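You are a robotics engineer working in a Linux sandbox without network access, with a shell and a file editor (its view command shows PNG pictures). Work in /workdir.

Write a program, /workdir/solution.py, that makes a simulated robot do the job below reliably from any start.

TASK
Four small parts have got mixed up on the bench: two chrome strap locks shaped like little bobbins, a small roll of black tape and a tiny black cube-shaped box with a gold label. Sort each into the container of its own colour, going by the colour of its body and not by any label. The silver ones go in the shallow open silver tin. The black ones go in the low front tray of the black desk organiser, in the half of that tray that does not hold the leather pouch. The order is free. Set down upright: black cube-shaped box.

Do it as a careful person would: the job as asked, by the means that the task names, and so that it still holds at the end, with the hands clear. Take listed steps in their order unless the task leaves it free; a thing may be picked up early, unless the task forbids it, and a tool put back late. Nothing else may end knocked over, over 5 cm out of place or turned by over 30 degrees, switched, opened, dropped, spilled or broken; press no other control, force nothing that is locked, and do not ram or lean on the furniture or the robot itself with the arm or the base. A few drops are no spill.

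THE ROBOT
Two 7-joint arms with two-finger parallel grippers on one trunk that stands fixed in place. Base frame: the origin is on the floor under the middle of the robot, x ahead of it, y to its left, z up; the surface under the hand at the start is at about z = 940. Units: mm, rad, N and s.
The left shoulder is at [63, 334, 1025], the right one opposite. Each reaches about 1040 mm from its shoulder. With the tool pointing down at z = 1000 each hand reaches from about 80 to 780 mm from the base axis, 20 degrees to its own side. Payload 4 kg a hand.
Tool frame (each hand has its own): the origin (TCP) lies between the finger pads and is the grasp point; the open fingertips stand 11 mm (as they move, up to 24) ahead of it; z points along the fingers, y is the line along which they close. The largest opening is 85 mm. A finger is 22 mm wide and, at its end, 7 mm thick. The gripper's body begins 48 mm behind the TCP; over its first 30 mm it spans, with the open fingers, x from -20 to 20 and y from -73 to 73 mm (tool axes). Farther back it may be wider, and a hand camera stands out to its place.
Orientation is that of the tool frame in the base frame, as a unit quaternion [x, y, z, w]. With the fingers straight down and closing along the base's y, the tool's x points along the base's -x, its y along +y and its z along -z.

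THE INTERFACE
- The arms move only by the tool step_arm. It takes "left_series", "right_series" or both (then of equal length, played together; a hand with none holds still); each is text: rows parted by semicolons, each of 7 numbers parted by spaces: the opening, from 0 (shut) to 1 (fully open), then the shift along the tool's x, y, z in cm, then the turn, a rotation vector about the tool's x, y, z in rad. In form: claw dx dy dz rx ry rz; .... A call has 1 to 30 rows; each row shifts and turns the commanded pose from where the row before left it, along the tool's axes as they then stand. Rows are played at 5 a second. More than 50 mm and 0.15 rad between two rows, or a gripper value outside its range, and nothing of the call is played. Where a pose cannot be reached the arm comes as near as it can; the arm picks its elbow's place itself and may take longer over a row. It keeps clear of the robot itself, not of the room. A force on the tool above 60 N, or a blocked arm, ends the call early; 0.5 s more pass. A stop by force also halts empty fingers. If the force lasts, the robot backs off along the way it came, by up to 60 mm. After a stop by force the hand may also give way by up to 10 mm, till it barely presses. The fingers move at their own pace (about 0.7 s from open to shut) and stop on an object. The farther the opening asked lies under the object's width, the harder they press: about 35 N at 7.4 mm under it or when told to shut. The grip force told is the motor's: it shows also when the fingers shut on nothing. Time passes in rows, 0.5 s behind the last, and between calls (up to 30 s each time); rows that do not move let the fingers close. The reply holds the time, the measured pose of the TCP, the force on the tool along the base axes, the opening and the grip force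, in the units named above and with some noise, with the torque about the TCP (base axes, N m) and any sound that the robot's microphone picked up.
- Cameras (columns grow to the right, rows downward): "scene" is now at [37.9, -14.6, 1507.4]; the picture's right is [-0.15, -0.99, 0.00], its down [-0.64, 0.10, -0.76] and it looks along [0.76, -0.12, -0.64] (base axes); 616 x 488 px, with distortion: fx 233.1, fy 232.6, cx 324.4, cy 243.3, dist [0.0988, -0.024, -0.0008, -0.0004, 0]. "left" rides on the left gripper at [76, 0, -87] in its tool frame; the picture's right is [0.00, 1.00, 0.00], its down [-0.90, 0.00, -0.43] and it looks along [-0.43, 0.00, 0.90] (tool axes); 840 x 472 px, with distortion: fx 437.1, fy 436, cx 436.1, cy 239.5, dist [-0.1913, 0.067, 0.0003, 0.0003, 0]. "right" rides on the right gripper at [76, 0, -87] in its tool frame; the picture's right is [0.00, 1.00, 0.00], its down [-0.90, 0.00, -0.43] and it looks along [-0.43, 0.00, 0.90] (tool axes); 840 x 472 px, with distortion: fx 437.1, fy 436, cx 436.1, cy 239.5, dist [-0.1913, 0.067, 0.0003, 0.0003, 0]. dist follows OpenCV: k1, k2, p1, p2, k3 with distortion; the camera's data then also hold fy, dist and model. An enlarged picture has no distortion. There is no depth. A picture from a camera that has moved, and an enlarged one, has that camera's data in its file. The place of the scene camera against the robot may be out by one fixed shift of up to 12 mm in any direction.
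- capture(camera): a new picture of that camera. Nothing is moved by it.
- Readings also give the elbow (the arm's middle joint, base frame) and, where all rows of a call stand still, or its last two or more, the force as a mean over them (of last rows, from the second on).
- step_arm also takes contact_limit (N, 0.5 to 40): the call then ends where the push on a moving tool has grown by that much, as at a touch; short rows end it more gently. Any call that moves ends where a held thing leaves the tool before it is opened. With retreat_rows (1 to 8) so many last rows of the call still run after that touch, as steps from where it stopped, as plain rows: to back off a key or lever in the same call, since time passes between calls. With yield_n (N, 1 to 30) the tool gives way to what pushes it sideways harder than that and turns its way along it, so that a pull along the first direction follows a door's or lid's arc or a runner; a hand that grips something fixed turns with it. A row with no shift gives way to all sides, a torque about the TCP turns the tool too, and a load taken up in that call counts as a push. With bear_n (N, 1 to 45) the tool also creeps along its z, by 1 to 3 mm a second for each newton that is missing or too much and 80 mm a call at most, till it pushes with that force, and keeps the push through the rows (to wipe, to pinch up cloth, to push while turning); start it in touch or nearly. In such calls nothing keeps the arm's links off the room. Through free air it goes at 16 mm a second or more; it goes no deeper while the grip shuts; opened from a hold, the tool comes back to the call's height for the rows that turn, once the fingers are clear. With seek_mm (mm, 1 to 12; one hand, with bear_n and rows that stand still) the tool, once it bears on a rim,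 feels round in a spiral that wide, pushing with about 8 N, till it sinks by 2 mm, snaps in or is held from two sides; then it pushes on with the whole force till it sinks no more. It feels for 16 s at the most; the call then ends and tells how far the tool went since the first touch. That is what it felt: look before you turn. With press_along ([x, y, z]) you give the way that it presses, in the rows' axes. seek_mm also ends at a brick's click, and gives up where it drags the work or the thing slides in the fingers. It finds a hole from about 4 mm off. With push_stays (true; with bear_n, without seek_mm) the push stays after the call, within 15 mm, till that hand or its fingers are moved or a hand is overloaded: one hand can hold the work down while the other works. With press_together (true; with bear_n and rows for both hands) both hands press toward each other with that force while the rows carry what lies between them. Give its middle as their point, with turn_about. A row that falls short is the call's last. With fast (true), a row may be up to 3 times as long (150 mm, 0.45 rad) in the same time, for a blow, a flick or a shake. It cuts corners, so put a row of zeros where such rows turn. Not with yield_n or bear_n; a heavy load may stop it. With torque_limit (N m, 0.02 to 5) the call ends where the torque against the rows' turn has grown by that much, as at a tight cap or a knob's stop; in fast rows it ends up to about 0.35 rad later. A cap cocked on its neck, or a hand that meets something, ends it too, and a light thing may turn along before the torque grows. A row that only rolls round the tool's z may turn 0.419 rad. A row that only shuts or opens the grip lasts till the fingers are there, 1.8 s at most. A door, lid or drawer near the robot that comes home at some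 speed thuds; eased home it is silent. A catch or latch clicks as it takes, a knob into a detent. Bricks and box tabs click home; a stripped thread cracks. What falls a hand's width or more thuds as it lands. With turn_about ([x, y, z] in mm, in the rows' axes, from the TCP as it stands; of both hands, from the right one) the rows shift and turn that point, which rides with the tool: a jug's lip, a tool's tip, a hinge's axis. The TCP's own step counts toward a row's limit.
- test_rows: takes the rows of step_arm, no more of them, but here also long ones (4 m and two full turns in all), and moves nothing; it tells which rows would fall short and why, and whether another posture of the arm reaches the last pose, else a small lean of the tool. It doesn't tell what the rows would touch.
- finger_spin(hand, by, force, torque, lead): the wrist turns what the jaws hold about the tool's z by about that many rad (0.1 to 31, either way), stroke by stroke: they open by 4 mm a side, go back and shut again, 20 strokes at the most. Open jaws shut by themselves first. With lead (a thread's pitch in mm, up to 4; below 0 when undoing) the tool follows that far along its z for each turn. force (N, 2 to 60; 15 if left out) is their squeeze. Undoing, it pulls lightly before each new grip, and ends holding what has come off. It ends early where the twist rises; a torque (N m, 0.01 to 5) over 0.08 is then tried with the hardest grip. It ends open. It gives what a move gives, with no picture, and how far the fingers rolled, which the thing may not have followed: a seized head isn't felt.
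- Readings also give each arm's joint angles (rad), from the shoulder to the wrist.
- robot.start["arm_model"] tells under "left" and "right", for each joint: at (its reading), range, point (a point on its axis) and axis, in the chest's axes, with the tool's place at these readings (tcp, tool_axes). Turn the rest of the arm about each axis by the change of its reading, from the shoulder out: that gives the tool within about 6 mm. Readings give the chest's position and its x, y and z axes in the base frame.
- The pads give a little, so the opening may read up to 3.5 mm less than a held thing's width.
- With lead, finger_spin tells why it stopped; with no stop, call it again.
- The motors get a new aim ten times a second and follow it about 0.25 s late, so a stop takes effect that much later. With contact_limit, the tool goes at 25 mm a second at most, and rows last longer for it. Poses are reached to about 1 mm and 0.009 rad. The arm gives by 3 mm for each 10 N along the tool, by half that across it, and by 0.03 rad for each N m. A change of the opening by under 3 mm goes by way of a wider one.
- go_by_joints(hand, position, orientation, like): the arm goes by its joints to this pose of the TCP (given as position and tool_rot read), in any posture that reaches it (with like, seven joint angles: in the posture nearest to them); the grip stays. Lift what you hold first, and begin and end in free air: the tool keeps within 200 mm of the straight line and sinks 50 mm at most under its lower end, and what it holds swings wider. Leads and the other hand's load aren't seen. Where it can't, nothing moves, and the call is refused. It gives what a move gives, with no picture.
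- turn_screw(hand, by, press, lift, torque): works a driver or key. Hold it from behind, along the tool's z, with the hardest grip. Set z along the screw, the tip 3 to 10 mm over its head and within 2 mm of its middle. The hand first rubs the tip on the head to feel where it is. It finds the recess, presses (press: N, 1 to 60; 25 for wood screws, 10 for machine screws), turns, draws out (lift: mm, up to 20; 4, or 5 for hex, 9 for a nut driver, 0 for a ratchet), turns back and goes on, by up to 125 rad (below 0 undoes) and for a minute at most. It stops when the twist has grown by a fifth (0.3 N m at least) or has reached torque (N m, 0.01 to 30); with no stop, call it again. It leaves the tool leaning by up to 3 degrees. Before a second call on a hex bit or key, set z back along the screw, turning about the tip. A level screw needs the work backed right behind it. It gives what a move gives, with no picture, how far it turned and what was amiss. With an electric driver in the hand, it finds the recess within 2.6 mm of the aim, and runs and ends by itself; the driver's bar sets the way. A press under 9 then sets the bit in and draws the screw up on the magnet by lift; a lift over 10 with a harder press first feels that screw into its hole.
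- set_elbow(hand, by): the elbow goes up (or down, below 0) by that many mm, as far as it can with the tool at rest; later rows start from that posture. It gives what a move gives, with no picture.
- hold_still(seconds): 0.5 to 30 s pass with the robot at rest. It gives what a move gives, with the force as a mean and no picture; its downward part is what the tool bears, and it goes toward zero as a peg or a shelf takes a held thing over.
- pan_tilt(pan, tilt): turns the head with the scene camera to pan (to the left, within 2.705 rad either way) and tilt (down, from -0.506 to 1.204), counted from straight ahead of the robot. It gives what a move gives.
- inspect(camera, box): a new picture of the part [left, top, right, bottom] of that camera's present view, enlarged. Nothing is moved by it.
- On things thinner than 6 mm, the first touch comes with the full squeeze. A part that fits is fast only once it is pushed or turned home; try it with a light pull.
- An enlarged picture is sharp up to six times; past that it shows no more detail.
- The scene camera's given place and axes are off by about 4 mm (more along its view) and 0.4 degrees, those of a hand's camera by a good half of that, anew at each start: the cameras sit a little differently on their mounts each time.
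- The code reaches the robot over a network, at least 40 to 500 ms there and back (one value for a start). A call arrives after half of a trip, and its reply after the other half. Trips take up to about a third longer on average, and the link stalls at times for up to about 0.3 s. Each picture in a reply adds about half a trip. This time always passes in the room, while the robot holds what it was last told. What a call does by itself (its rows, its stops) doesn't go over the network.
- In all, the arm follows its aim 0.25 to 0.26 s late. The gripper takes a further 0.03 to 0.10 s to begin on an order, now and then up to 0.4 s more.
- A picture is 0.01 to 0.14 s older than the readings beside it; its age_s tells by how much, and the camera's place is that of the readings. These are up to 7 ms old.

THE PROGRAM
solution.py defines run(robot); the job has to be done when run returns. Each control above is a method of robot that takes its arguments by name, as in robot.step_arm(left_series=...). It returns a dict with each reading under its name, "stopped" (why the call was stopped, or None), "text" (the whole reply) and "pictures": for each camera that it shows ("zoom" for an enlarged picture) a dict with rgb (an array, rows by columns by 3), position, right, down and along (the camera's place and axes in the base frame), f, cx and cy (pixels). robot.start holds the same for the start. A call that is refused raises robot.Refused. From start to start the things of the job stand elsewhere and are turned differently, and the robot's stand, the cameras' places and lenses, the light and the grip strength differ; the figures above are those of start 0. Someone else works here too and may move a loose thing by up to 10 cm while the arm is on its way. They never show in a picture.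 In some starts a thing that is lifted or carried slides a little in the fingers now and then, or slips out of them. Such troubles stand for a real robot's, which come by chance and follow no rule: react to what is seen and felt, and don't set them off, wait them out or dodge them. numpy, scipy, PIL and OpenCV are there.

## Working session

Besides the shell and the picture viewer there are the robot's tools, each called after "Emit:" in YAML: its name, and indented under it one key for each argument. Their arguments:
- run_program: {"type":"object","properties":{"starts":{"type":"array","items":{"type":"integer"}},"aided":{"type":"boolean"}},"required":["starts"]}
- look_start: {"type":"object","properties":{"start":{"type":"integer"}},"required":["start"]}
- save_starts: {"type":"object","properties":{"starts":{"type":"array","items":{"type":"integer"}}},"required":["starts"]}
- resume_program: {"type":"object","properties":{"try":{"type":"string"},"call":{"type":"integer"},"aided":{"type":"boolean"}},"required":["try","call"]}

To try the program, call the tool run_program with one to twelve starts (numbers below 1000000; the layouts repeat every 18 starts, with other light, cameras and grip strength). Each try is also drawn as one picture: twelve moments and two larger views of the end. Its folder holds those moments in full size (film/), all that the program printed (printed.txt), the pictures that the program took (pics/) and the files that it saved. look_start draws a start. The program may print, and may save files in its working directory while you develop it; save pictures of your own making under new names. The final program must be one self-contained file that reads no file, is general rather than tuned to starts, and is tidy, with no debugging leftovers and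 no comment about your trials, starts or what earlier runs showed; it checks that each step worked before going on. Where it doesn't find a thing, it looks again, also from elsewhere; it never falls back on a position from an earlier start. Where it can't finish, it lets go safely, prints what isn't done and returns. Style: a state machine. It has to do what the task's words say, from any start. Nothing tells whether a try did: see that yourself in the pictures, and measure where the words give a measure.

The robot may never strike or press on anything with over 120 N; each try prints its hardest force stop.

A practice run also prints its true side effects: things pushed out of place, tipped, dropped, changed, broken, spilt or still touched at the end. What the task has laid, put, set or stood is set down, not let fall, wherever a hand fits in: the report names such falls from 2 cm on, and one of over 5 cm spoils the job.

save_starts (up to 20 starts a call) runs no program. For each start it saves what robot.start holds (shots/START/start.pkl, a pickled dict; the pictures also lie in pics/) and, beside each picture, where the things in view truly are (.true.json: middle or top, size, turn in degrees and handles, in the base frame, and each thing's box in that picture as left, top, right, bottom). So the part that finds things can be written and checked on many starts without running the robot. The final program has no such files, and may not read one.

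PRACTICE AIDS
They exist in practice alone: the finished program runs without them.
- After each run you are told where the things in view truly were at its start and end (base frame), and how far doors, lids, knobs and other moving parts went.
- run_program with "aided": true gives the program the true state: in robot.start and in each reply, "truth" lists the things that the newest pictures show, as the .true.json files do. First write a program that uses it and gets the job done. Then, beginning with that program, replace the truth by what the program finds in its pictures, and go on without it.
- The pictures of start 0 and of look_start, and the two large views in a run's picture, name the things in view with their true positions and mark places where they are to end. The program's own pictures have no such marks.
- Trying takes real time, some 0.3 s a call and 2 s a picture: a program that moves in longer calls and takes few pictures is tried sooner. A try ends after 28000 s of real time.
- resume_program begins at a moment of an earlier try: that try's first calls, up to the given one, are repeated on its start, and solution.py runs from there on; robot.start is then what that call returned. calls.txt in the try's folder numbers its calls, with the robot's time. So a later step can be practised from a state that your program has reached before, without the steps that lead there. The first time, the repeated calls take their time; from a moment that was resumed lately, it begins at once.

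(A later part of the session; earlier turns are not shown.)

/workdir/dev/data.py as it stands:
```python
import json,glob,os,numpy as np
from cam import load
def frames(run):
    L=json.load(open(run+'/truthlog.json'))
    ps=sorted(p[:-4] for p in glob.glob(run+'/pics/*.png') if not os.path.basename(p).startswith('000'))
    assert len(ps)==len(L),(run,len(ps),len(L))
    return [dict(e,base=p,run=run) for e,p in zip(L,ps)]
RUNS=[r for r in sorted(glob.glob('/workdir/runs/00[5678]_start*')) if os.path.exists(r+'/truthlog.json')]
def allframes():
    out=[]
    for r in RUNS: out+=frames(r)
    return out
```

Emit:
run_program:
  starts: [3,8,9,10,11,13,14,15,16,17]

```text
start 3: the program ran to its end; ended at 160 s after 78 calls; force stops 0; side effects: none; picture: runs/019_start3/film.png
truly, at the start (base frame, mm): chrome strap lock middle [540.0, -88.0, 952.0], turned 22.0 degrees; pick tin middle [643.0, -93.0, 950.0], turned -10.0 degrees; chrome strap lock middle [299.0, -390.0, 952.0], turned 159.0 degrees; roll of black tape middle [377.0, -339.0, 949.0], turned -17.0 degrees; organiser front tray top [766.0, 210.0, 944.0], turned 0.0 degrees; black shim box middle [470.0, -270.0, 959.0], turned 0.0 degrees; tremolo arm middle [506.0, 122.0, 1040.0], turned to 0.1 degrees (shut 0.0, open -100.0); first string fine tuner middle [431.0, 81.0, 1011.0], turned to -0.0 degrees (shut -900.0, open 900.0); second string fine tuner middle [420.0, 82.0, 1010.0], turned to -0.0 degrees (shut -900.0, open 900.0); third string fine tuner middle [410.0, 84.0, 1010.0], turned to -0.0 degrees (shut -900.0, open 900.0); fourth string fine tuner middle [399.0, 85.0, 1010.0], turned to -0.0 degrees (shut -900.0, open 900.0); guitar tone knob middle [519.0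, 68.0, 1004.0], turned to 300.0 degrees (shut 0.0, open 300.0); fifth string fine tuner middle [389.0, 86.0, 1010.0], turned to -0.0 degrees (shut -900.0, open 900.0); guitar volume knob middle [485.0, 114.0, 1009.0], turned to 0.0 degrees (shut 0.0, open 300.0); sixth string fine tuner middle [378.0, 87.0, 1010.0], turned to -0.0 degrees (shut -900.0, open 900.0); seventh string fine tuner middle [368.0, 88.0, 1011.0], turned to -0.0 degrees (shut -900.0, open 900.0)
truly, at the end (base frame, mm): chrome strap lock middle [660.0, -97.0, 956.0], turned 53.0 degrees; pick tin middle [643.0, -93.0, 950.0], turned -10.0 degrees; chrome strap lock middle [625.0, -94.0, 956.0], turned 179.0 degrees; roll of black tape middle [765.0, 250.0, 957.0], turned 27.0 degrees; organiser front tray top [766.0, 210.0, 944.0], turned 0.0 degrees; black shim box middle [769.0, 192.0, 967.0], turned 0.0 degrees; high e string middle [453.0, 441.0, 1055.0], slid to -0.0 (shut 0.0, open 3.0); high b string middle [444.0, 442.0, 1055.0], slid to -0.0 (shut 0.0, open 3.0); third string middle [436.0, 443.0, 1055.0], slid to -0.0 (shut 0.0, open 3.0); fourth string middle [427.0, 443.0, 1055.0], slid to -0.0 (shut 0.0, open 3.0); fifth string middle [418.0, 444.0, 1055.0], slid to -0.0 (shut 0.0, open 3.0); low e string middle [410.0, 444.0, 1055.0], slid to -0.0 (shut 0.0, open 3.0); low b string middle [401.0, 445.0, 1055.0], slid to -0.0 (shut 0.0, open 3.0); electric guitar middle [427.0, 496.0, 1024.0], turned -4.0 degrees; tremolo arm middle [506.0, 122.0, 1040.0], turned to 0.1 degrees (shut 0.0, open -100.0); pickup switch middle [513.0, 142.0, 1014.0], turned to 30.0 degrees (shut -30.0, open 30.0)
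truly, parts that move: tremolo arm turns from 0 (shut) to -100 (open) degrees: 0.1 at the start, 0.1 to 0.1 on the way, 0.1 at the end; first string fine tuner turns from -900 (shut) to 900 (open) degrees: -0 at the start, -0 to -0 on the way, -0 at the end; second string fine tuner turns from -900 (shut) to 900 (open) degrees: -0 at the start, -0 to -0 on the way, -0 at the end; third string fine tuner turns from -900 (shut) to 900 (open) degrees: -0 at the start, -0 to -0 on the way, -0 at the end; fourth string fine tuner turns from -900 (shut) to 900 (open) degrees: -0 at the start, -0 to -0 on the way, -0 at the end; guitar tone knob turns from 0 (shut) to 300 (open) degrees: 300 at the start, 300 to 300 on the way, 300 at the end; fifth string fine tuner turns from -900 (shut) to 900 (open) degrees: -0 at the start, -0 to -0 on the way, -0 at the end; guitar volume knob turns from 0 (shut) to 300 (open) degrees: 0 at the start, 0 to 0 on the way, 0 at the end
All four parts are in their containers.

start 8: the program ran to its end; ended at 175 s after 78 calls; force stops 0; side effects: none; picture: runs/019_start8/film.png
truly, at the start (base frame, mm): chrome strap lock middle [388.0, -70.0, 952.0], turned -158.0 degrees; pick tin middle [570.0, -40.0, 950.0], turned 90.0 degrees; chrome strap lock middle [383.0, -267.0, 952.0], turned -19.0 degrees; roll of black tape middle [186.0, -184.0, 949.0], turned -85.0 degrees; organiser front tray top [716.0, 260.0, 944.0], turned 0.0 degrees; black shim box middle [420.0, -220.0, 959.0], turned 0.0 degrees; first string fine tuner middle [381.0, 131.0, 1011.0], turned to -0.0 degrees (shut -900.0, open 900.0); second string fine tuner middle [370.0, 132.0, 1010.0], turned to -0.0 degrees (shut -900.0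, open 900.0); third string fine tuner middle [360.0, 134.0, 1010.0], turned to -0.0 degrees (shut -900.0, open 900.0); fourth string fine tuner middle [349.0, 135.0, 1010.0], turned to -0.0 degrees (shut -900.0, open 900.0); fifth string fine tuner middle [339.0, 136.0, 1010.0], turned to -0.0 degrees (shut -900.0, open 900.0); sixth string fine tuner middle [328.0, 137.0, 1010.0], turned to -0.0 degrees (shut -900.0, open 900.0); seventh string fine tuner middle [318.0, 138.0, 1011.0], turned to -0.0 degrees (shut -900.0, open 900.0); tremolo arm middle [456.0, 172.0, 1040.0], turned to 0.1 degrees (shut 0.0, open -100.0); floating bridge middle [351.0, 157.0, 1002.0], turned to 0.0 degrees (shut 0.0, open 11.0); guitar tone knob middle [469.0, 118.0, 1004.0], turned to 300.0 degrees (shut 0.0, open 300.0)
truly, at the end (base frame, mm): chrome strap lock middle [569.0, -57.0, 956.0], turned -159.0 degrees; pick tin middle [570.0, -40.0, 950.0], turned 90.0 degrees; chrome strap lock middle [570.0, -23.0, 956.0], turned -19.0 degrees; roll of black tape middle [717.0, 297.0, 957.0], turned -82.0 degrees; organiser front tray top [716.0, 260.0, 944.0], turned 0.0 degrees; black shim box middle [719.0, 239.0, 967.0], turned 0.0 degrees; tremolo arm middle [456.0, 172.0, 1040.0], turned to 0.1 degrees (shut 0.0, open -100.0); high e string middle [403.0, 491.0, 1055.0], slid to -0.0 (shut 0.0, open 3.0); pickup switch middle [463.0, 192.0, 1014.0], turned to 30.0 degrees (shut -30.0, open 30.0); high b string middle [394.0, 492.0, 1055.0], slid to -0.0 (shut 0.0, open 3.0); third string middle [386.0, 493.0, 1055.0], slid to -0.0 (shut 0.0, open 3.0); electric guitar middle [377.0, 546.0, 1024.0], turned -4.0 degrees; fourth string middle [377.0, 493.0, 1055.0], slid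 to -0.0 (shut 0.0, open 3.0); fifth string middle [368.0, 494.0, 1055.0], slid to -0.0 (shut 0.0, open 3.0); low e string middle [360.0, 494.0, 1055.0], slid to -0.0 (shut 0.0, open 3.0); low b string middle [351.0, 495.0, 1055.0], slid to -0.0 (shut 0.0, open 3.0)
truly, parts that move: first string fine tuner turns from -900 (shut) to 900 (open) degrees: -0 at the start, -0 to -0 on the way, -0 at the end; second string fine tuner turns from -900 (shut) to 900 (open) degrees: -0 at the start, -0 to -0 on the way, -0 at the end; third string fine tuner turns from -900 (shut) to 900 (open) degrees: -0 at the start, -0 to -0 on the way, -0 at the end; fourth string fine tuner turns from -900 (shut) to 900 (open) degrees: -0 at the start, -0 to -0 on the way, -0 at the end; fifth string fine tuner turns from -900 (shut) to 900 (open) degrees: -0 at the start, -0 to -0 on the way, -0 at the end; sixth string fine tuner turns from -900 (shut) to 900 (open) degrees: -0 at the start, -0 to -0 on the way, -0 at the end; seventh string fine tuner turns from -900 (shut) to 900 (open) degrees: -0 at the start, -0 to -0 on the way, -0 at the end; tremolo arm turns from 0 (shut) to -100 (open) degrees: 0.1 at the start, 0.1 to 0.1 on the way, 0.1 at the end
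All four parts are in their containers.

start 9: the program ran to its end; ended at 150 s after 78 calls; force stops 0; side effects: none; picture: runs/019_start9/film.png
truly, at the start (base frame, mm): chrome strap lock middle [287.0, -179.0, 952.0], turned 143.0 degrees; pick tin middle [355.0, -91.0, 950.0], turned 28.0 degrees; chrome strap lock middle [301.0, -363.0, 952.0], turned -50.0 degrees; roll of black tape middle [215.0, -171.0, 949.0], turned 2.0 degrees; organiser front tray top [716.0, 260.0, 944.0], turned 0.0 degrees; black shim box middle [420.0, -220.0, 959.0], turned 0.0 degrees; first string fine tuner middle [381.0, 131.0, 1011.0], turned to -0.0 degrees (shut -900.0, open 900.0); second string fine tuner middle [370.0, 132.0, 1010.0], turned to -0.0 degrees (shut -900.0, open 900.0); third string fine tuner middle [360.0, 134.0, 1010.0], turned to -0.0 degrees (shut -900.0, open 900.0); fourth string fine tuner middle [349.0, 135.0, 1010.0], turned to -0.0 degrees (shut -900.0, open 900.0); fifth string fine tuner middle [339.0, 136.0, 1010.0], turned to -0.0 degrees (shut -900.0, open 900.0); sixth string fine tuner middle [328.0, 137.0, 1010.0], turned to -0.0 degrees (shut -900.0, open 900.0); seventh string fine tuner middle [318.0, 138.0, 1011.0], turned to -0.0 degrees (shut -900.0, open 900.0); tremolo arm middle [456.0, 172.0, 1040.0], turned to 0.1 degrees (shut 0.0, open -100.0); floating bridge middle [351.0, 157.0, 1002.0], turned to 0.0 degrees (shut 0.0, open 11.0); guitar tone knob middle [469.0, 118.0, 1004.0], turned to 300.0 degrees (shut 0.0, open 300.0)
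truly, at the end (base frame, mm): chrome strap lock middle [339.0, -96.0, 956.0], turned 159.0 degrees; pick tin middle [355.0, -91.0, 950.0], turned 28.0 degrees; chrome strap lock middle [369.0, -82.0, 956.0], turned -49.0 degrees; roll of black tape middle [715.0, 300.0, 957.0], turned 2.0 degrees; organiser front tray top [716.0, 260.0, 944.0], turned 0.0 degrees; black shim box middle [721.0, 242.0, 967.0], turned 0.0 degrees; tremolo arm middle [456.0, 172.0, 1040.0], turned to 0.1 degrees (shut 0.0, open -100.0); high e string middle [403.0, 491.0, 1055.0], slid to -0.0 (shut 0.0, open 3.0); high b string middle [394.0, 492.0, 1055.0], slid to -0.0 (shut 0.0, open 3.0); pickup switch middle [463.0, 192.0, 1014.0], turned to 30.0 degrees (shut -30.0, open 30.0); third string middle [386.0, 493.0, 1055.0], slid to -0.0 (shut 0.0, open 3.0); fourth string middle [377.0, 493.0, 1055.0], slid to -0.0 (shut 0.0, open 3.0); electric guitar middle [377.0, 546.0, 1024.0], turned -4.0 degrees; fifth string middle [368.0, 494.0, 1055.0], slid to -0.0 (shut 0.0, open 3.0); low e string middle [360.0, 494.0, 1055.0], slid to -0.0 (shut 0.0, open 3.0); low b string middle [351.0, 495.0, 1055.0], slid to -0.0 (shut 0.0, open 3.0)
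truly, parts that move: first string fine tuner turns from -900 (shut) to 900 (open) degrees: -0 at the start, -0 to -0 on the way, -0 at the end; second string fine tuner turns from -900 (shut) to 900 (open) degrees: -0 at the start, -0 to -0 on the way, -0 at the end; third string fine tuner turns from -900 (shut) to 900 (open) degrees: -0 at the start, -0 to -0 on the way, -0 at the end; fourth string fine tuner turns from -900 (shut) to 900 (open) degrees: -0 at the start, -0 to -0 on the way, -0 at the end; fifth string fine tuner turns from -900 (shut) to 900 (open) degrees: -0 at the start, -0 to -0 on the way, -0 at the end; sixth string fine tuner turns from -900 (shut) to 900 (open) degrees: -0 at the start, -0 to -0 on the way, -0 at the end; seventh string fine tuner turns from -900 (shut) to 900 (open) degrees: -0 at the start, -0 to -0 on the way, -0 at the end; tremolo arm turns from 0 (shut) to -100 (open) degrees: 0.1 at the start, 0.1 to 0.1 on the way, 0.1 at the end
All four parts are in their containers.

start 10: the program ran to its end; ended at 180 s after 78 calls; force stops 0; side effects: none; picture: runs/019_start10/film.png
truly, at the start (base frame, mm): chrome strap lock middle [556.0, -17.0, 952.0], turned -10.0 degrees; pick tin middle [706.0, 11.0, 950.0], turned 54.0 degrees; chrome strap lock middle [234.0, -140.0, 952.0], turned 171.0 degrees; roll of black tape middle [316.0, -222.0, 949.0], turned 147.0 degrees; organiser front tray top [766.0, 310.0, 944.0], turned 0.0 degrees; black shim box middle [470.0, -170.0, 959.0], turned 0.0 degrees; seventh string fine tuner middle [368.0, 188.0, 1011.0], turned to -0.0 degrees (shut -900.0, open 900.0); sixth string fine tuner middle [378.0, 187.0, 1010.0], turned to -0.0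 degrees (shut -900.0, open 900.0); fifth string fine tuner middle [389.0, 186.0, 1010.0], turned to -0.0 degrees (shut -900.0, open 900.0); fourth string fine tuner middle [399.0, 185.0, 1010.0], turned to -0.0 degrees (shut -900.0, open 900.0); third string fine tuner middle [410.0, 184.0, 1010.0], turned to -0.0 degrees (shut -900.0, open 900.0); second string fine tuner middle [420.0, 182.0, 1010.0], turned to -0.0 degrees (shut -900.0, open 900.0); first string fine tuner middle [431.0, 181.0, 1011.0], turned to -0.0 degrees (shut -900.0, open 900.0); floating bridge middle [401.0, 207.0, 1002.0], turned to 0.0 degrees (shut 0.0, open 11.0); strap button middle [393.0, 108.0, 966.0], turned to -0.0 degrees (shut 0.0, open 360.0); tremolo arm middle [506.0, 222.0, 1040.0], turned to 0.1 degrees (shut 0.0, open -100.0)
truly, at the end (base frame, mm): chrome strap lock middle [694.0, -6.0, 956.0], turned 91.0 degrees; pick tin middle [706.0, 11.0, 950.0], turned 54.0 degrees; chrome strap lock middle [714.0, 21.0, 956.0], turned 173.0 degrees; roll of black tape middle [766.0, 349.0, 957.0], turned 151.0 degrees; organiser front tray top [766.0, 310.0, 944.0], turned 0.0 degrees; black shim box middle [769.0, 291.0, 967.0], turned 0.0 degrees; tremolo arm middle [506.0, 222.0, 1040.0], turned to 0.1 degrees (shut 0.0, open -100.0); electric guitar middle [427.0, 596.0, 1024.0], turned -4.0 degrees; guitar volume knob middle [485.0, 214.0, 1009.0], turned to 0.0 degrees (shut 0.0, open 300.0); floating bridge middle [401.0, 207.0, 1002.0], turned to 0.0 degrees (shut 0.0, open 11.0); high e string middle [453.0, 541.0, 1055.0], slid to -0.0 (shut 0.0, open 3.0); high b string middle [444.0, 542.0, 1055.0], slid to -0.0 (shut 0.0, open 3.0); third string middle [436.0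, 543.0, 1055.0], slid to -0.0 (shut 0.0, open 3.0); guitar tone knob middle [519.0, 168.0, 1004.0], turned to 300.0 degrees (shut 0.0, open 300.0); fourth string middle [427.0, 543.0, 1055.0], slid to -0.0 (shut 0.0, open 3.0); fifth string middle [418.0, 544.0, 1055.0], slid to -0.0 (shut 0.0, open 3.0)
truly, parts that move: seventh string fine tuner turns from -900 (shut) to 900 (open) degrees: -0 at the start, -0 to -0 on the way, -0 at the end; sixth string fine tuner turns from -900 (shut) to 900 (open) degrees: -0 at the start, -0 to -0 on the way, -0 at the end; fifth string fine tuner turns from -900 (shut) to 900 (open) degrees: -0 at the start, -0 to -0 on the way, -0 at the end; fourth string fine tuner turns from -900 (shut) to 900 (open) degrees: -0 at the start, -0 to -0 on the way, -0 at the end; third string fine tuner turns from -900 (shut) to 900 (open) degrees: -0 at the start, -0 to -0 on the way, -0 at the end; second string fine tuner turns from -900 (shut) to 900 (open) degrees: -0 at the start, -0 to -0 on the way, -0 at the end; first string fine tuner turns from -900 (shut) to 900 (open) degrees: -0 at the start, -0 to -0 on the way, -0 at the end; floating bridge turns from 0 (shut) to 11 (open) degrees: 0 at the start, 0 to 0 on the way, 0 at the end
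All four parts are in their containers.

start 11: the program ran to its end; ended at 166 s after 78 calls; force stops 0; side effects: none; picture: runs/019_start11/film.png
truly, at the start (base frame, mm): chrome strap lock middle [577.0, -47.0, 952.0], turned 122.0 degrees; pick tin middle [658.0, -55.0, 950.0], turned 63.0 degrees; chrome strap lock middle [271.0, -205.0, 952.0], turned 16.0 degrees; roll of black tape middle [260.0, -92.0, 949.0], turned -12.0 degrees; organiser front tray top [766.0, 260.0, 944.0], turned 0.0 degrees; black shim box middle [470.0, -220.0, 959.0], turned 0.0 degrees; seventh string fine tuner middle [368.0, 138.0, 1011.0], turned to -0.0 degrees (shut -900.0, open 900.0); sixth string fine tuner middle [378.0, 137.0, 1010.0], turned to -0.0 degrees (shut -900.0, open 900.0); fifth string fine tuner middle [389.0, 136.0, 1010.0], turned to -0.0 degrees (shut -900.0, open 900.0); fourth string fine tuner middle [399.0, 135.0, 1010.0], turned to -0.0 degrees (shut -900.0, open 900.0); third string fine tuner middle [410.0, 134.0, 1010.0], turned to -0.0 degrees (shut -900.0, open 900.0); second string fine tuner middle [420.0, 132.0, 1010.0], turned to -0.0 degrees (shut -900.0, open 900.0); first string fine tuner middle [431.0, 131.0, 1011.0], turned to -0.0 degrees (shut -900.0, open 900.0); floating bridge middle [401.0, 157.0, 1002.0], turned to 0.0 degrees (shut 0.0, open 11.0); strap button middle [393.0, 58.0, 966.0], turned to -0.0 degrees (shut 0.0, open 360.0); tremolo arm middle [506.0, 172.0, 1040.0], turned to 0.1 degrees (shut 0.0, open -100.0)
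truly, at the end (base frame, mm): chrome strap lock middle [649.0, -71.0, 956.0], turned 122.0 degrees; pick tin middle [658.0, -55.0, 950.0], turned 63.0 degrees; chrome strap lock middle [665.0, -38.0, 956.0], turned 16.0 degrees; roll of black tape middle [765.0, 300.0, 957.0], turned -42.0 degrees; organiser front tray top [766.0, 260.0, 944.0], turned 0.0 degrees; black shim box middle [768.0, 242.0, 967.0], turned 0.0 degrees; high e string middle [453.0, 491.0, 1055.0], slid to -0.0 (shut 0.0, open 3.0); high b string middle [444.0, 492.0, 1055.0], slid to -0.0 (shut 0.0, open 3.0); electric guitar middle [427.0, 546.0, 1024.0], turned -4.0 degrees; third string middle [436.0, 493.0, 1055.0], slid to -0.0 (shut 0.0, open 3.0); fourth string middle [427.0, 493.0, 1055.0], slid to -0.0 (shut 0.0, open 3.0); fifth string middle [418.0, 494.0, 1055.0], slid to -0.0 (shut 0.0, open 3.0); low e string middle [410.0, 494.0, 1055.0], slid to -0.0 (shut 0.0, open 3.0); tremolo arm middle [506.0, 172.0, 1040.0], turned to 0.1 degrees (shut 0.0, open -100.0); low b string middle [401.0, 495.0, 1055.0], slid to -0.0 (shut 0.0, open 3.0); pickup switch middle [513.0, 192.0, 1014.0], turned to 30.0 degrees (shut -30.0, open 30.0)
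truly, parts that move: seventh string fine tuner turns from -900 (shut) to 900 (open) degrees: -0 at the start, -0 to -0 on the way, -0 at the end; sixth string fine tuner turns from -900 (shut) to 900 (open) degrees: -0 at the start, -0 to -0 on the way, -0 at the end; fifth string fine tuner turns from -900 (shut) to 900 (open) degrees: -0 at the start, -0 to -0 on the way, -0 at the end; fourth string fine tuner turns from -900 (shut) to 900 (open) degrees: -0 at the start, -0 to -0 on the way, -0 at the end; third string fine tuner turns from -900 (shut) to 900 (open) degrees: -0 at the start, -0 to -0 on the way, -0 at the end; second string fine tuner turns from -900 (shut) to 900 (open) degrees: -0 at the start, -0 to -0 on the way, -0 at the end; first string fine tuner turns from -900 (shut) to 900 (open) degrees: -0 at the start, -0 to -0 on the way, -0 at the end; floating bridge turns from 0 (shut) to 11 (open) degrees: 0 at the start, 0 to 0 on the way, 0 at the end
All four parts are in their containers.

start 13: the program ran to its end; ended at 215 s after 100 calls; force stops 0; side effects: none; picture: runs/019_start13/film.png
truly, at the start (base frame, mm): chrome strap lock middle [508.0, 34.0, 952.0], turned 116.0 degrees; pick tin middle [692.0, -1.0, 950.0], turned -42.0 degrees; chrome strap lock middle [430.0, -177.0, 952.0], turned -104.0 degrees; roll of black tape middle [318.0, -187.0, 949.0], turned -64.0 degrees; organiser front tray top [766.0, 310.0, 944.0], turned 0.0 degrees; black shim box middle [470.0, -170.0, 959.0], turned 0.0 degrees; black shim box lid middle [470.0, -170.0, 981.0], turned 0.0 degrees; seventh string fine tuner middle [368.0, 188.0, 1011.0], turned to -0.0 degrees (shut -900.0, open 900.0); sixth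 string fine tuner middle [378.0, 187.0, 1010.0], turned to -0.0 degrees (shut -900.0, open 900.0); fifth string fine tuner middle [389.0, 186.0, 1010.0], turned to -0.0 degrees (shut -900.0, open 900.0); fourth string fine tuner middle [399.0, 185.0, 1010.0], turned to -0.0 degrees (shut -900.0, open 900.0); third string fine tuner middle [410.0, 184.0, 1010.0], turned to -0.0 degrees (shut -900.0, open 900.0); second string fine tuner middle [420.0, 182.0, 1010.0], turned to -0.0 degrees (shut -900.0, open 900.0); first string fine tuner middle [431.0, 181.0, 1011.0], turned to -0.0 degrees (shut -900.0, open 900.0); floating bridge middle [401.0, 207.0, 1002.0], turned to 0.0 degrees (shut 0.0, open 11.0); tremolo arm middle [506.0, 222.0, 1040.0], turned to 0.1 degrees (shut 0.0, open -100.0)
truly, at the end (base frame, mm): chrome strap lock middle [678.0, 12.0, 956.0], turned -89.0 degrees; pick tin middle [692.0, -1.0, 950.0], turned -42.0 degrees; chrome strap lock middle [704.0, -14.0, 956.0], turned -119.0 degrees; roll of black tape middle [764.0, 343.0, 957.0], turned -63.0 degrees; organiser front tray top [766.0, 310.0, 944.0], turned 0.0 degrees; black shim box middle [770.0, 286.0, 967.0], turned 0.0 degrees; tremolo arm middle [506.0, 222.0, 1040.0], turned to 0.1 degrees (shut 0.0, open -100.0); electric guitar middle [427.0, 596.0, 1024.0], turned -4.0 degrees; guitar volume knob middle [485.0, 214.0, 1009.0], turned to 0.0 degrees (shut 0.0, open 300.0); floating bridge middle [401.0, 207.0, 1002.0], turned to 0.0 degrees (shut 0.0, open 11.0); high e string middle [453.0, 541.0, 1055.0], slid to -0.0 (shut 0.0, open 3.0); high b string middle [444.0, 542.0, 1055.0], slid to -0.0 (shut 0.0, open 3.0); third string middle [436.0, 543.0, 1055.0], slid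 to -0.0 (shut 0.0, open 3.0); guitar tone knob middle [519.0, 168.0, 1004.0], turned to 300.0 degrees (shut 0.0, open 300.0); fourth string middle [427.0, 543.0, 1055.0], slid to -0.0 (shut 0.0, open 3.0); fifth string middle [418.0, 544.0, 1055.0], slid to -0.0 (shut 0.0, open 3.0)
truly, parts that move: seventh string fine tuner turns from -900 (shut) to 900 (open) degrees: -0 at the start, -0 to -0 on the way, -0 at the end; sixth string fine tuner turns from -900 (shut) to 900 (open) degrees: -0 at the start, -0 to -0 on the way, -0 at the end; fifth string fine tuner turns from -900 (shut) to 900 (open) degrees: -0 at the start, -0 to -0 on the way, -0 at the end; fourth string fine tuner turns from -900 (shut) to 900 (open) degrees: -0 at the start, -0 to -0 on the way, -0 at the end; third string fine tuner turns from -900 (shut) to 900 (open) degrees: -0 at the start, -0 to -0 on the way, -0 at the end; second string fine tuner turns from -900 (shut) to 900 (open) degrees: -0 at the start, -0 to -0 on the way, -0 at the end; first string fine tuner turns from -900 (shut) to 900 (open) degrees: -0 at the start, -0 to -0 on the way, -0 at the end; floating bridge turns from 0 (shut) to 11 (open) degrees: 0 at the start, 0 to 0 on the way, 0 at the end
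Setback in CARRY: stopped in row 25 (right hand): the held thing left the tool; the commanded pose is now the measured one
All four parts are in their containers.

start 14: the program ran to its end; ended at 313 s after 149 calls; force stops 0; side effects: none; picture: runs/019_start14/film.png
truly, at the start (base frame, mm): chrome strap lock middle [403.0, -239.0, 952.0], turned -163.0 degrees; pick tin middle [663.0, -77.0, 950.0], turned 0.0 degrees; chrome strap lock middle [195.0, -139.0, 952.0], turned -59.0 degrees; roll of black tape middle [373.0, -96.0, 949.0], turned -141.0 degrees; organiser front tray top [766.0, 260.0, 944.0], turned 0.0 degrees; black shim box middle [470.0, -220.0, 959.0], turned 0.0 degrees; seventh string fine tuner middle [368.0, 138.0, 1011.0], turned to -0.0 degrees (shut -900.0, open 900.0); sixth string fine tuner middle [378.0, 137.0, 1010.0], turned to -0.0 degrees (shut -900.0, open 900.0); fifth string fine tuner middle [389.0, 136.0, 1010.0], turned to -0.0 degrees (shut -900.0, open 900.0); fourth string fine tuner middle [399.0, 135.0, 1010.0], turned to -0.0 degrees (shut -900.0, open 900.0); third string fine tuner middle [410.0, 134.0, 1010.0], turned to -0.0 degrees (shut -900.0, open 900.0); second string fine tuner middle [420.0, 132.0, 1010.0], turned to -0.0 degrees (shut -900.0, open 900.0); first string fine tuner middle [431.0, 131.0, 1011.0], turned to -0.0 degrees (shut -900.0, open 900.0); floating bridge middle [401.0, 157.0, 1002.0], turned to 0.0 degrees (shut 0.0, open 11.0); tremolo arm middle [506.0, 172.0, 1040.0], turned to 0.1 degrees (shut 0.0, open -100.0); guitar volume knob middle [485.0, 164.0, 1009.0], turned to 0.0 degrees (shut 0.0, open 300.0)
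truly, at the end (base frame, mm): chrome strap lock middle [645.0, -78.0, 956.0], turned -164.0 degrees; pick tin middle [663.0, -77.0, 950.0], turned 0.0 degrees; chrome strap lock middle [195.0, -139.0, 952.0], turned -59.0 degrees; roll of black tape middle [765.0, 297.0, 957.0], turned -142.0 degrees; organiser front tray top [766.0, 260.0, 944.0], turned 0.0 degrees; black shim box middle [768.0, 239.0, 967.0], turned -1.0 degrees; electric guitar middle [427.0, 546.0, 1024.0], turned -4.0 degrees; high e string middle [453.0, 491.0, 1055.0], slid to -0.0 (shut 0.0, open 3.0); high b string middle [444.0, 492.0, 1055.0], slid to -0.0 (shut 0.0, open 3.0); third string middle [436.0, 493.0, 1055.0], slid to -0.0 (shut 0.0, open 3.0); tremolo arm middle [506.0, 172.0, 1040.0], turned to 0.1 degrees (shut 0.0, open -100.0); fourth string middle [427.0, 493.0, 1055.0], slid to -0.0 (shut 0.0, open 3.0); fifth string middle [418.0, 494.0, 1055.0], slid to -0.0 (shut 0.0, open 3.0); low e string middle [410.0, 494.0, 1055.0], slid to -0.0 (shut 0.0, open 3.0); low b string middle [401.0, 495.0, 1055.0], slid to -0.0 (shut 0.0, open 3.0); guitar volume knob middle [485.0, 164.0, 1009.0], turned to 0.0 degrees (shut 0.0, open 300.0)
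truly, parts that move: seventh string fine tuner turns from -900 (shut) to 900 (open) degrees: -0 at the start, -0 to -0 on the way, -0 at the end; sixth string fine tuner turns from -900 (shut) to 900 (open) degrees: -0 at the start, -0 to -0 on the way, -0 at the end; fifth string fine tuner turns from -900 (shut) to 900 (open) degrees: -0 at the start, -0 to -0 on the way, -0 at the end; fourth string fine tuner turns from -900 (shut) to 900 (open) degrees: -0 at the start, -0 to -0 on the way, -0 at the end; third string fine tuner turns from -900 (shut) to 900 (open) degrees: -0 at the start, -0 to -0 on the way, -0 at the end; second string fine tuner turns from -900 (shut) to 900 (open) degrees: -0 at the start, -0 to -0 on the way, -0 at the end; first string fine tuner turns from -900 (shut) to 900 (open) degrees: -0 at the start, -0 to -0 on the way, -0 at the end; floating bridge turns from 0 (shut) to 11 (open) degrees: 0 at the start, 0 to 0 on the way, 0 at the end
The strap lock is not where it was seen.
The strap lock is not where it was seen.
The strap lock is not where it was seen.
The strap lock is not where it was seen.
The strap lock is not where it was seen.
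The strap lock is not where it was seen.
The strap lock is not where it was seen.
The strap lock is not where it was seen.
Not done: the strap lock was not seen in the tin.

start 15: the program ran to its end; ended at 176 s after 78 calls; force stops 0; side effects: none; picture: runs/019_start15/film.png
truly, at the start (base frame, mm): chrome strap lock middle [439.0, -156.0, 952.0], turned 11.0 degrees; pick tin middle [818.0, -269.0, 950.0], turned 103.0 degrees; chrome strap lock middle [471.0, -299.0, 952.0], turned -176.0 degrees; roll of black tape middle [355.0, -359.0, 949.0], turned 20.0 degrees; organiser front tray top [816.0, 210.0, 944.0], turned 0.0 degrees; black shim box middle [520.0, -270.0, 959.0], turned 0.0 degrees; second string fine tuner middle [470.0, 82.0, 1010.0], turned to -0.0 degrees (shut -900.0, open 900.0); first string fine tuner middle [481.0, 81.0, 1011.0], turned to -0.0 degrees (shut -900.0, open 900.0); third string fine tuner middle [460.0, 84.0, 1010.0], turned to -0.0 degrees (shut -900.0, open 900.0); fourth string fine tuner middle [449.0, 85.0, 1010.0], turned to -0.0 degrees (shut -900.0, open 900.0); fifth string fine tuner middle [439.0, 86.0, 1010.0], turned to -0.0 degrees (shut -900.0, open 900.0); sixth string fine tuner middle [428.0, 87.0, 1010.0], turned to -0.0 degrees (shut -900.0, open 900.0); seventh string fine tuner middle [418.0, 88.0, 1011.0], turned to -0.0 degrees (shut -900.0, open 900.0); floating bridge middle [451.0, 107.0, 1002.0], turned to 0.0 degrees (shut 0.0, open 11.0); tremolo arm middle [556.0, 122.0, 1040.0], turned to 0.1 degrees (shut 0.0, open -100.0); guitar volume knob middle [535.0, 114.0, 1009.0], turned to 0.0 degrees (shut 0.0, open 300.0)
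truly, at the end (base frame, mm): chrome strap lock middle [815.0, -258.0, 956.0], turned 15.0 degrees; pick tin middle [818.0, -269.0, 950.0], turned 103.0 degrees; chrome strap lock middle [819.0, -289.0, 956.0], turned 150.0 degrees; roll of black tape middle [815.0, 243.0, 957.0], turned 64.0 degrees; organiser front tray top [816.0, 210.0, 944.0], turned 0.0 degrees; black shim box middle [820.0, 185.0, 967.0], turned 0.0 degrees; third string middle [486.0, 443.0, 1055.0], slid to -0.0 (shut 0.0, open 3.0); high b string middle [494.0, 442.0, 1055.0], slid to -0.0 (shut 0.0, open 3.0); fourth string middle [477.0, 443.0, 1055.0], slid to -0.0 (shut 0.0, open 3.0); high e string middle [503.0, 441.0, 1055.0], slid to -0.0 (shut 0.0, open 3.0); fifth string middle [468.0, 444.0, 1055.0], slid to -0.0 (shut 0.0, open 3.0); low e string middle [460.0, 444.0, 1055.0], slid to -0.0 (shut 0.0, open 3.0); low b string middle [451.0, 445.0, 1055.0], slid to -0.0 (shut 0.0, open 3.0); electric guitar middle [477.0, 496.0, 1024.0], turned -4.0 degrees; rubber work mat middle [494.0, 341.0, 941.0], turned 0.0 degrees; tremolo arm middle [556.0, 122.0, 1040.0], turned to 0.1 degrees (shut 0.0, open -100.0)
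truly, parts that move: second string fine tuner turns from -900 (shut) to 900 (open) degrees: -0 at the start, -0 to -0 on the way, -0 at the end; first string fine tuner turns from -900 (shut) to 900 (open) degrees: -0 at the start, -0 to -0 on the way, -0 at the end; third string fine tuner turns from -900 (shut) to 900 (open) degrees: -0 at the start, -0 to -0 on the way, -0 at the end; fourth string fine tuner turns from -900 (shut) to 900 (open) degrees: -0 at the start, -0 to -0 on the way, -0 at the end; fifth string fine tuner turns from -900 (shut) to 900 (open) degrees: -0 at the start, -0 to -0 on the way, -0 at the end; sixth string fine tuner turns from -900 (shut) to 900 (open) degrees: -0 at the start, -0 to -0 on the way, -0 at the end; seventh string fine tuner turns from -900 (shut) to 900 (open) degrees: -0 at the start, -0 to -0 on the way, -0 at the end; floating bridge turns from 0 (shut) to 11 (open) degrees: 0 at the start, 0 to 0 on the way, 0 at the end
All four parts are in their containers.

start 16: the program ran to its end; ended at 157 s after 78 calls; force stops 0; side effects: none; picture: runs/019_start16/film.png
truly, at the start (base frame, mm): chrome strap lock middle [346.0, -187.0, 952.0], turned 35.0 degrees; pick tin middle [828.0, -145.0, 950.0], turned -82.0 degrees; chrome strap lock middle [388.0, -321.0, 952.0], turned 41.0 degrees; roll of black tape middle [298.0, -110.0, 949.0], turned -92.0 degrees; organiser front tray top [816.0, 260.0, 944.0], turned 0.0 degrees; black shim box middle [520.0, -220.0, 959.0], turned 0.0 degrees; seventh string fine tuner middle [418.0, 138.0, 1011.0], turned to -0.0 degrees (shut -900.0, open 900.0); sixth string fine tuner middle [428.0, 137.0, 1010.0], turned to -0.0 degrees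 (shut -900.0, open 900.0); fifth string fine tuner middle [439.0, 136.0, 1010.0], turned to -0.0 degrees (shut -900.0, open 900.0); fourth string fine tuner middle [449.0, 135.0, 1010.0], turned to -0.0 degrees (shut -900.0, open 900.0); third string fine tuner middle [460.0, 134.0, 1010.0], turned to -0.0 degrees (shut -900.0, open 900.0); second string fine tuner middle [470.0, 132.0, 1010.0], turned to -0.0 degrees (shut -900.0, open 900.0); first string fine tuner middle [481.0, 131.0, 1011.0], turned to -0.0 degrees (shut -900.0, open 900.0); floating bridge middle [451.0, 157.0, 1002.0], turned to 0.0 degrees (shut 0.0, open 11.0); strap button middle [443.0, 58.0, 966.0], turned to -0.0 degrees (shut 0.0, open 360.0); strap button screw middle [443.0, 56.0, 965.0], turned to 0.0 degrees (shut 0.0, open 720.0)
truly, at the end (base frame, mm): chrome strap lock middle [832.0, -160.0, 956.0], turned 64.0 degrees; pick tin middle [828.0, -144.0, 950.0], turned -83.0 degrees; chrome strap lock middle [827.0, -127.0, 956.0], turned 55.0 degrees; roll of black tape middle [817.0, 301.0, 957.0], turned -93.0 degrees; organiser front tray top [816.0, 260.0, 944.0], turned 0.0 degrees; black shim box middle [816.0, 243.0, 967.0], turned 0.0 degrees; electric guitar middle [477.0, 546.0, 1024.0], turned -4.0 degrees; high b string middle [494.0, 492.0, 1055.0], slid to -0.0 (shut 0.0, open 3.0); third string middle [486.0, 493.0, 1055.0], slid to -0.0 (shut 0.0, open 3.0); high e string middle [503.0, 491.0, 1055.0], slid to -0.0 (shut 0.0, open 3.0); fourth string middle [477.0, 493.0, 1055.0], slid to -0.0 (shut 0.0, open 3.0); fifth string middle [468.0, 494.0, 1055.0], slid to -0.0 (shut 0.0, open 3.0); low e string middle [460.0, 494.0, 1055.0], slid to -0.0 (shut 0.0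, open 3.0); low b string middle [451.0, 495.0, 1055.0], slid to -0.0 (shut 0.0, open 3.0); tremolo arm middle [556.0, 172.0, 1040.0], turned to 0.1 degrees (shut 0.0, open -100.0); guitar volume knob middle [535.0, 164.0, 1009.0], turned to 0.0 degrees (shut 0.0, open 300.0)
truly, parts that move: seventh string fine tuner turns from -900 (shut) to 900 (open) degrees: -0 at the start, -0 to -0 on the way, -0 at the end; sixth string fine tuner turns from -900 (shut) to 900 (open) degrees: -0 at the start, -0 to -0 on the way, -0 at the end; fifth string fine tuner turns from -900 (shut) to 900 (open) degrees: -0 at the start, -0 to -0 on the way, -0 at the end; fourth string fine tuner turns from -900 (shut) to 900 (open) degrees: -0 at the start, -0 to -0 on the way, -0 at the end; third string fine tuner turns from -900 (shut) to 900 (open) degrees: -0 at the start, -0 to -0 on the way, -0 at the end; second string fine tuner turns from -900 (shut) to 900 (open) degrees: -0 at the start, -0 to -0 on the way, -0 at the end; first string fine tuner turns from -900 (shut) to 900 (open) degrees: -0 at the start, -0 to -0 on the way, -0 at the end; floating bridge turns from 0 (shut) to 11 (open) degrees: 0 at the start, 0 to 0 on the way, 0 at the end
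All four parts are in their containers.

start 17: the program ran to its end; ended at 154 s after 78 calls; force stops 0; side effects: none; picture: runs/019_start17/film.png
truly, at the start (base frame, mm): chrome strap lock middle [547.0, -207.0, 952.0], turned 13.0 degrees; pick tin middle [652.0, -50.0, 950.0], turned -26.0 degrees; chrome strap lock middle [333.0, -340.0, 952.0], turned -168.0 degrees; roll of black tape middle [343.0, -202.0, 949.0], turned -48.0 degrees; organiser front tray top [766.0, 260.0, 944.0], turned 0.0 degrees; black shim box middle [470.0, -220.0, 959.0], turned 0.0 degrees; seventh string fine tuner middle [368.0, 138.0, 1011.0], turned to -0.0 degrees (shut -900.0, open 900.0); sixth string fine tuner middle [378.0, 137.0, 1010.0], turned to -0.0 degrees (shut -900.0, open 900.0); fifth string fine tuner middle [389.0, 136.0, 1010.0], turned to -0.0 degrees (shut -900.0, open 900.0); fourth string fine tuner middle [399.0, 135.0, 1010.0], turned to -0.0 degrees (shut -900.0, open 900.0); third string fine tuner middle [410.0, 134.0, 1010.0], turned to -0.0 degrees (shut -900.0, open 900.0); second string fine tuner middle [420.0, 132.0, 1010.0], turned to -0.0 degrees (shut -900.0, open 900.0); first string fine tuner middle [431.0, 131.0, 1011.0], turned to -0.0 degrees (shut -900.0, open 900.0); floating bridge middle [401.0, 157.0, 1002.0], turned to 0.0 degrees (shut 0.0, open 11.0); strap button middle [393.0, 58.0, 966.0], turned to -0.0 degrees (shut 0.0, open 360.0); tremolo arm middle [506.0, 172.0, 1040.0], turned to 0.1 degrees (shut 0.0, open -100.0)
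truly, at the end (base frame, mm): chrome strap lock middle [636.0, -45.0, 956.0], turned 15.0 degrees; pick tin middle [652.0, -50.0, 950.0], turned -26.0 degrees; chrome strap lock middle [665.0, -58.0, 956.0], turned -167.0 degrees; roll of black tape middle [766.0, 302.0, 957.0], turned -47.0 degrees; organiser front tray top [766.0, 260.0, 944.0], turned 0.0 degrees; black shim box middle [776.0, 243.0, 967.0], turned 1.0 degrees; electric guitar middle [427.0, 546.0, 1024.0], turned -4.0 degrees; high b string middle [444.0, 492.0, 1055.0], slid to -0.0 (shut 0.0, open 3.0); third string middle [436.0, 493.0, 1055.0], slid to -0.0 (shut 0.0, open 3.0); fourth string middle [427.0, 493.0, 1055.0], slid to -0.0 (shut 0.0, open 3.0); tremolo arm middle [506.0, 172.0, 1040.0], turned to 0.1 degrees (shut 0.0, open -100.0); fifth string middle [418.0, 494.0, 1055.0], slid to -0.0 (shut 0.0, open 3.0); low e string middle [410.0, 494.0, 1055.0], slid to -0.0 (shut 0.0, open 3.0); low b string middle [401.0, 495.0, 1055.0], slid to -0.0 (shut 0.0, open 3.0); guitar volume knob middle [485.0, 164.0, 1009.0], turned to 0.0 degrees (shut 0.0, open 300.0); rubber work mat middle [444.0, 391.0, 941.0], turned 0.0 degrees
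truly, parts that move: seventh string fine tuner turns from -900 (shut) to 900 (open) degrees: -0 at the start, -0 to -0 on the way, -0 at the end; sixth string fine tuner turns from -900 (shut) to 900 (open) degrees: -0 at the start, -0 to -0 on the way, -0 at the end; fifth string fine tuner turns from -900 (shut) to 900 (open) degrees: -0 at the start, -0 to -0 on the way, -0 at the end; fourth string fine tuner turns from -900 (shut) to 900 (open) degrees: -0 at the start, -0 to -0 on the way, -0 at the end; third string fine tuner turns from -900 (shut) to 900 (open) degrees: -0 at the start, -0 to -0 on the way, -0 at the end; second string fine tuner turns from -900 (shut) to 900 (open) degrees: -0 at the start, -0 to -0 on the way, -0 at the end; first string fine tuner turns from -900 (shut) to 900 (open) degrees: -0 at the start, -0 to -0 on the way, -0 at the end; floating bridge turns from 0 (shut) to 11 (open) degrees: 0 at the start, 0 to 0 on the way, 0 at the end
All four parts are in their containers.
```

```bash
cd /workdir; grep -v "^    \(move\|swing\|grip\)" runs/019_start14/log.txt | cut -c1-200 | sed -n '8,70p'; ls runs/019_start14/pics | grep png | tr '\n' ' '
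```

```text
    look #3
    look #4
    look #5
    look #6
  tin tin 0.74 [661.6 -79.  940. ] 0 | strap lock 0.47 [ 194.  -140.5  940. ] 0 False | strap lock 0.55 [ 402.  -240.2  940. ] 0 False | roll of tape 0.75 [372.  -97.6 940. ] 0 False | box 0.75 [ 469.
CHOOSE
   right tin strap lock 0.47 [ 194.  -140.5  940. ] 0 grasp [ 204 -143  976] y-195 l24 release [635 -79 980] y0 l24
APPROACH
    look #7
>> The strap lock is not where it was seen.
SEARCH
    look #8
    look #9
    look #10
    look #11
  -> strap lock 0.65 [ 196.2 -140.1  940. ] 0 False tin tin 0.74 [661.6 -79.  940. ] 0
CHOOSE
   right tin strap lock 0.65 [ 196.2 -140.1  940. ] 0 grasp [ 203 -140  976] y-180 l16 release [638 -79 980] y0 l16
APPROACH
    look #12
>> The strap lock is not where it was seen.
SEARCH
    look #13
    look #14
    look #15
    look #16
  -> strap lock 0.65 [ 196.1 -139.9  940. ] 0 False tin tin 0.74 [661.6 -79.  940. ] 0
CHOOSE
   right tin strap lock 0.65 [ 196.1 -139.9  940. ] 0 grasp [ 203 -140  976] y-180 l16 release [638 -79 980] y0 l16
APPROACH
    look #17
>> The strap lock is not where it was seen.
SEARCH
    look #18
    look #19
    look #20
    look #21
  -> strap lock 0.65 [ 196.  -140.4  940. ] 0 False tin tin 0.74 [661.6 -79.  940. ] 0
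CHOOSE
   right tin strap lock 0.65 [ 196.  -140.4  940. ] 0 grasp [ 206 -140  976] y-180 l24 release [635 -79 980] y0 l24
APPROACH
    look #22
>> The strap lock is not where it was seen.
SEARCH
    look #23
    look #24
    look #25
    look #26
  -> strap lock 0.65 [ 196.  -140.2  940. ] 0 False tin tin 0.74 [661.6 -79.  940. ] 0
CHOOSE
   right tin strap lock 0.65 [ 196.  -140.2  940. ] 0 grasp [ 206 -140  976] y-180 l24 release [635 -79 980] y0 l24
APPROACH
    look #27
>> The strap lock is not where it was seen.
SEARCH
    look #28
    look #29
    look #30
    look #31
  -> strap lock 0.65 [ 194.2 -139.5  940. ] 0 False tin tin 0.74 [661.6 -79.  940. ] 0
CHOOSE
   right tin strap lock 0.65 [ 194.2 -139.5  940. ] 0 grasp [ 194 -140  974] y-195 l0 release [645 -79 978] y-180 l0
APPROACH
000_left.png 000_right.png 000_scene.png 002_left.png 005_left.png 009_right.png 011_right.png 013_right.png 016_right.png 019_right.png 023_right.png 025_right.png 028_right.png 030_right.png 033_right.png 037_right.png 039_right.png 042_right.png 044_right.png 047_right.png 051_right.png 053_right.png 056_right.png 058_right.png 061_right.png 065_right.png 067_right.png 069_right.png 072_right.png 075_right.png 079_right.png 081_right.png 083_right.png 086_right.png 088_right.png 092_right.png 094_right.png 096_right.png 099_right.png 101_right.png 105_right.png 107_right.png 109_right.png 111_right.png 114_right.png 117_right.png 119_right.png 122_right.png 124_right.png 126_right.png 128_right.png 134_right.png 136_right.png 143_right.png 148_left.png 150_left.png 161_left.png 163_left.png 165_left.png 177_left.png 
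```

```bash
cd /workdir; cat dev/evn.py; sed -n '/Setback in CARRY/,/^VERIFY/p' runs/019_start13/log.txt | cut -c1-150 | head -50
```

```text
import sys,time,importlib.util,os
from data import *
from cam import load
import cv2; cv2.setNumThreads(1)
src=''.join(open('/workdir/src/'+n).read() for n in sorted(os.listdir('/workdir/src')) if n.endswith('.py'))
exec(src)
np.set_printoptions(suppress=True,precision=2,linewidth=200)
def view(f):
    at,yaw,lean,w=f['pose']; held=f['tag'].startswith(('held','tin','before','over')) and f['tag']!='tin after'
    return View(load(f['base']),Pose(np.array(at),yaw,lean),min(w,85),held)
NAMES={LOCKS:'chrome strap lock',TAPE:'roll of black tape',BOX:'black shim box',TIN:'pick tin'}
>> Setback in CARRY: stopped in row 25 (right hand): the held thing left the tool; the commanded pose is now the measured one
RECOVER
    grip right t=71.0 goal (2.0,) at [ 567  -10 1035] y-89 l16 w 0.7 g 0.0 F [-0.6, 0.8, 0.9] q [ 0.6   0.96 -0.39  0.43  0.54  1.96  0.89] 
    move right t=72.0 goal [ 567  -10 1035] y-89 l16 at [ 568  -10 1035] y-89 l16 w 0.7 g 0.1 F [0.1, -0.2, -0.2] q [ 0.6   0.97 -0.39  0.42  0.54  1.
    grip right t=73.6 goal (85.0,) at [ 568  -10 1035] y-89 l16 w 85.4 g 0.0 F [-0.6, -0.3, -0.2] q [ 0.6   0.97 -0.39  0.42  0.54  1.96  0.89] 
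    swing right t=80.0 goal [ 420 -300 1150] y-15 l0 at [ 420 -300 1150] y-15 l-0 w 85.4 g 0.0 F [-0.1, -0.8, -1.2] q [ 0.05  0.12 -0.03  1.4   0.    
SEARCH
    move right t=82.9 goal [ 563  -12 1110] y18 l0 at [ 564  -12 1111] y17 l0 w 85.4 g 0.0 F [0.4, -0.2, 0.1] q [ 0.52  0.79 -0.18  0.46  0.14  1.89  
    look #9
    move right t=86.7 goal [ 523  -27 1110] y18 l0 at [ 523  -28 1109] y18 l0 w 85.4 g 0.2 F [-0.7, 0.0, 0.0] q [ 0.49  0.62 -0.21  0.79  0.13  1.74  
    look #10
    move right t=89.8 goal [ 523  -27 1110] y-22 l0 at [ 524  -27 1109] y-22 l0 w 85.4 g 0.1 F [0.3, 0.1, 0.0] q [ 0.54  0.62 -0.1   0.79  0.06  1.73 
    look #11
    move right t=92.8 goal [ 523  -27 1110] y-62 l0 at [ 524  -28 1110] y-62 l0 w 85.4 g 0.1 F [-0.4, -1.1, -0.7] q [ 0.6   0.61  0.06  0.8  -0.03  1.
    look #12
  -> strap lock 0.68 [525.  -26.8 940. ] 0 False tin tin 0.83 [690.6  -0.  940. ] -43
CHOOSE
   right tin strap lock 0.68 [525.  -26.8 940. ] 0 grasp [520 -22 976] y-45 l16 release [672  13 980] y-15 l16
APPROACH
    move right t=96.3 goal [ 506   -7 1048] y-45 l16 at [ 507   -6 1048] y-45 l16 w 39.9 g 0.0 F [0.5, 0.4, -0.8] q [0.81 0.58 0.06 1.09 0.25 1.47 1.5
    look #13
    move right t=98.2 goal [ 514  -17 1005] y-45 l16 at [ 514  -17 1005] y-45 l16 w 39.9 g 0.1 F [-0.5, 0.2, -0.1] q [0.8  0.6  0.09 1.2  0.24 1.34 1.
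    look #14
   right tin strap lock 0.59 [525.3 -27.3 940. ] 0 grasp [521 -23 976] y-45 l16 release [672  13 980] y-15 l16
GRASP
    move right t=101.0 goal [521 -23 976] y-45 l16 at [520 -25 975] y-45 l16 w 39.9 g 0.0 F [0.8, 0.3, 0.4] q [0.78 0.61 0.09 1.27 0.24 1.25 1.57] 
    grip right t=102.3 goal (2,) at [520 -25 976] y-45 l16 w 11.9 g 23.7 F [-0.3, 1.4, -0.5] q [0.79 0.61 0.09 1.27 0.24 1.25 1.57] 
    move right t=104.1 goal [ 509  -11 1034] y-45 l16 at [ 508  -12 1034] y-45 l16 w 11.9 g 23.7 F [-0.5, 0.3, -0.3] q [0.81 0.58 0.07 1.14 0.24 1.42 
CARRY
    move right t=106.1 goal [ 665   15 1034] y-15 l16 at [ 665   14 1033] y-15 l16 w 11.7 g 23.6 F [-0.5, 0.2, -1.1] q [ 0.59  0.89 -0.06  0.54  0.26 
CHECK_TIN
    look #15
    move right t=108.2 goal [ 673   13 1005] y-15 l16 at [ 673   12 1005] y-15 l16 w 11.7 g 24.1 F [0.2, 0.4, -0.3] q [ 0.58  0.91 -0.06  0.61  0.26  
    look #16
   right tin strap lock 0.59 [525.3 -27.3 940. ] 0 grasp [521 -23 976] y-45 l16 release [673  13 980] y-15 l16
SET_DOWN
    move right t=110.3 goal [673  13 994] y-15 l16 at [674  12 994] y-15 l16 w 11.7 g 23.3 F [0.7, 0.2, -0.5] q [ 0.58  0.9  -0.04  0.65  0.25  1.41  
    move right t=113.0 goal [673  13 968] y-15 l16 at [673  14 980] y-15 l16 w 11.7 g 23.5 F [-0.2, -0.3, 1.1] q [ 0.59  0.91 -0.04  0.69  0.25  1.38 
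    grip right t=114.2 goal (20.7,) at [673  13 979] y-15 l16 w 20.6 g 0.0 F [0.1, -1.0, -0.3] q [ 0.58  0.9  -0.04  0.69  0.25  1.37  2.24] 
    move right t=115.4 goal [ 673   13 1005] y-15 l16 at [ 672   13 1005] y-15 l16 w 20.6 g 0.1 F [0.1, -0.3, 0.1] q [ 0.59  0.89 -0.05  0.64  0.26  1
VERIFY
```

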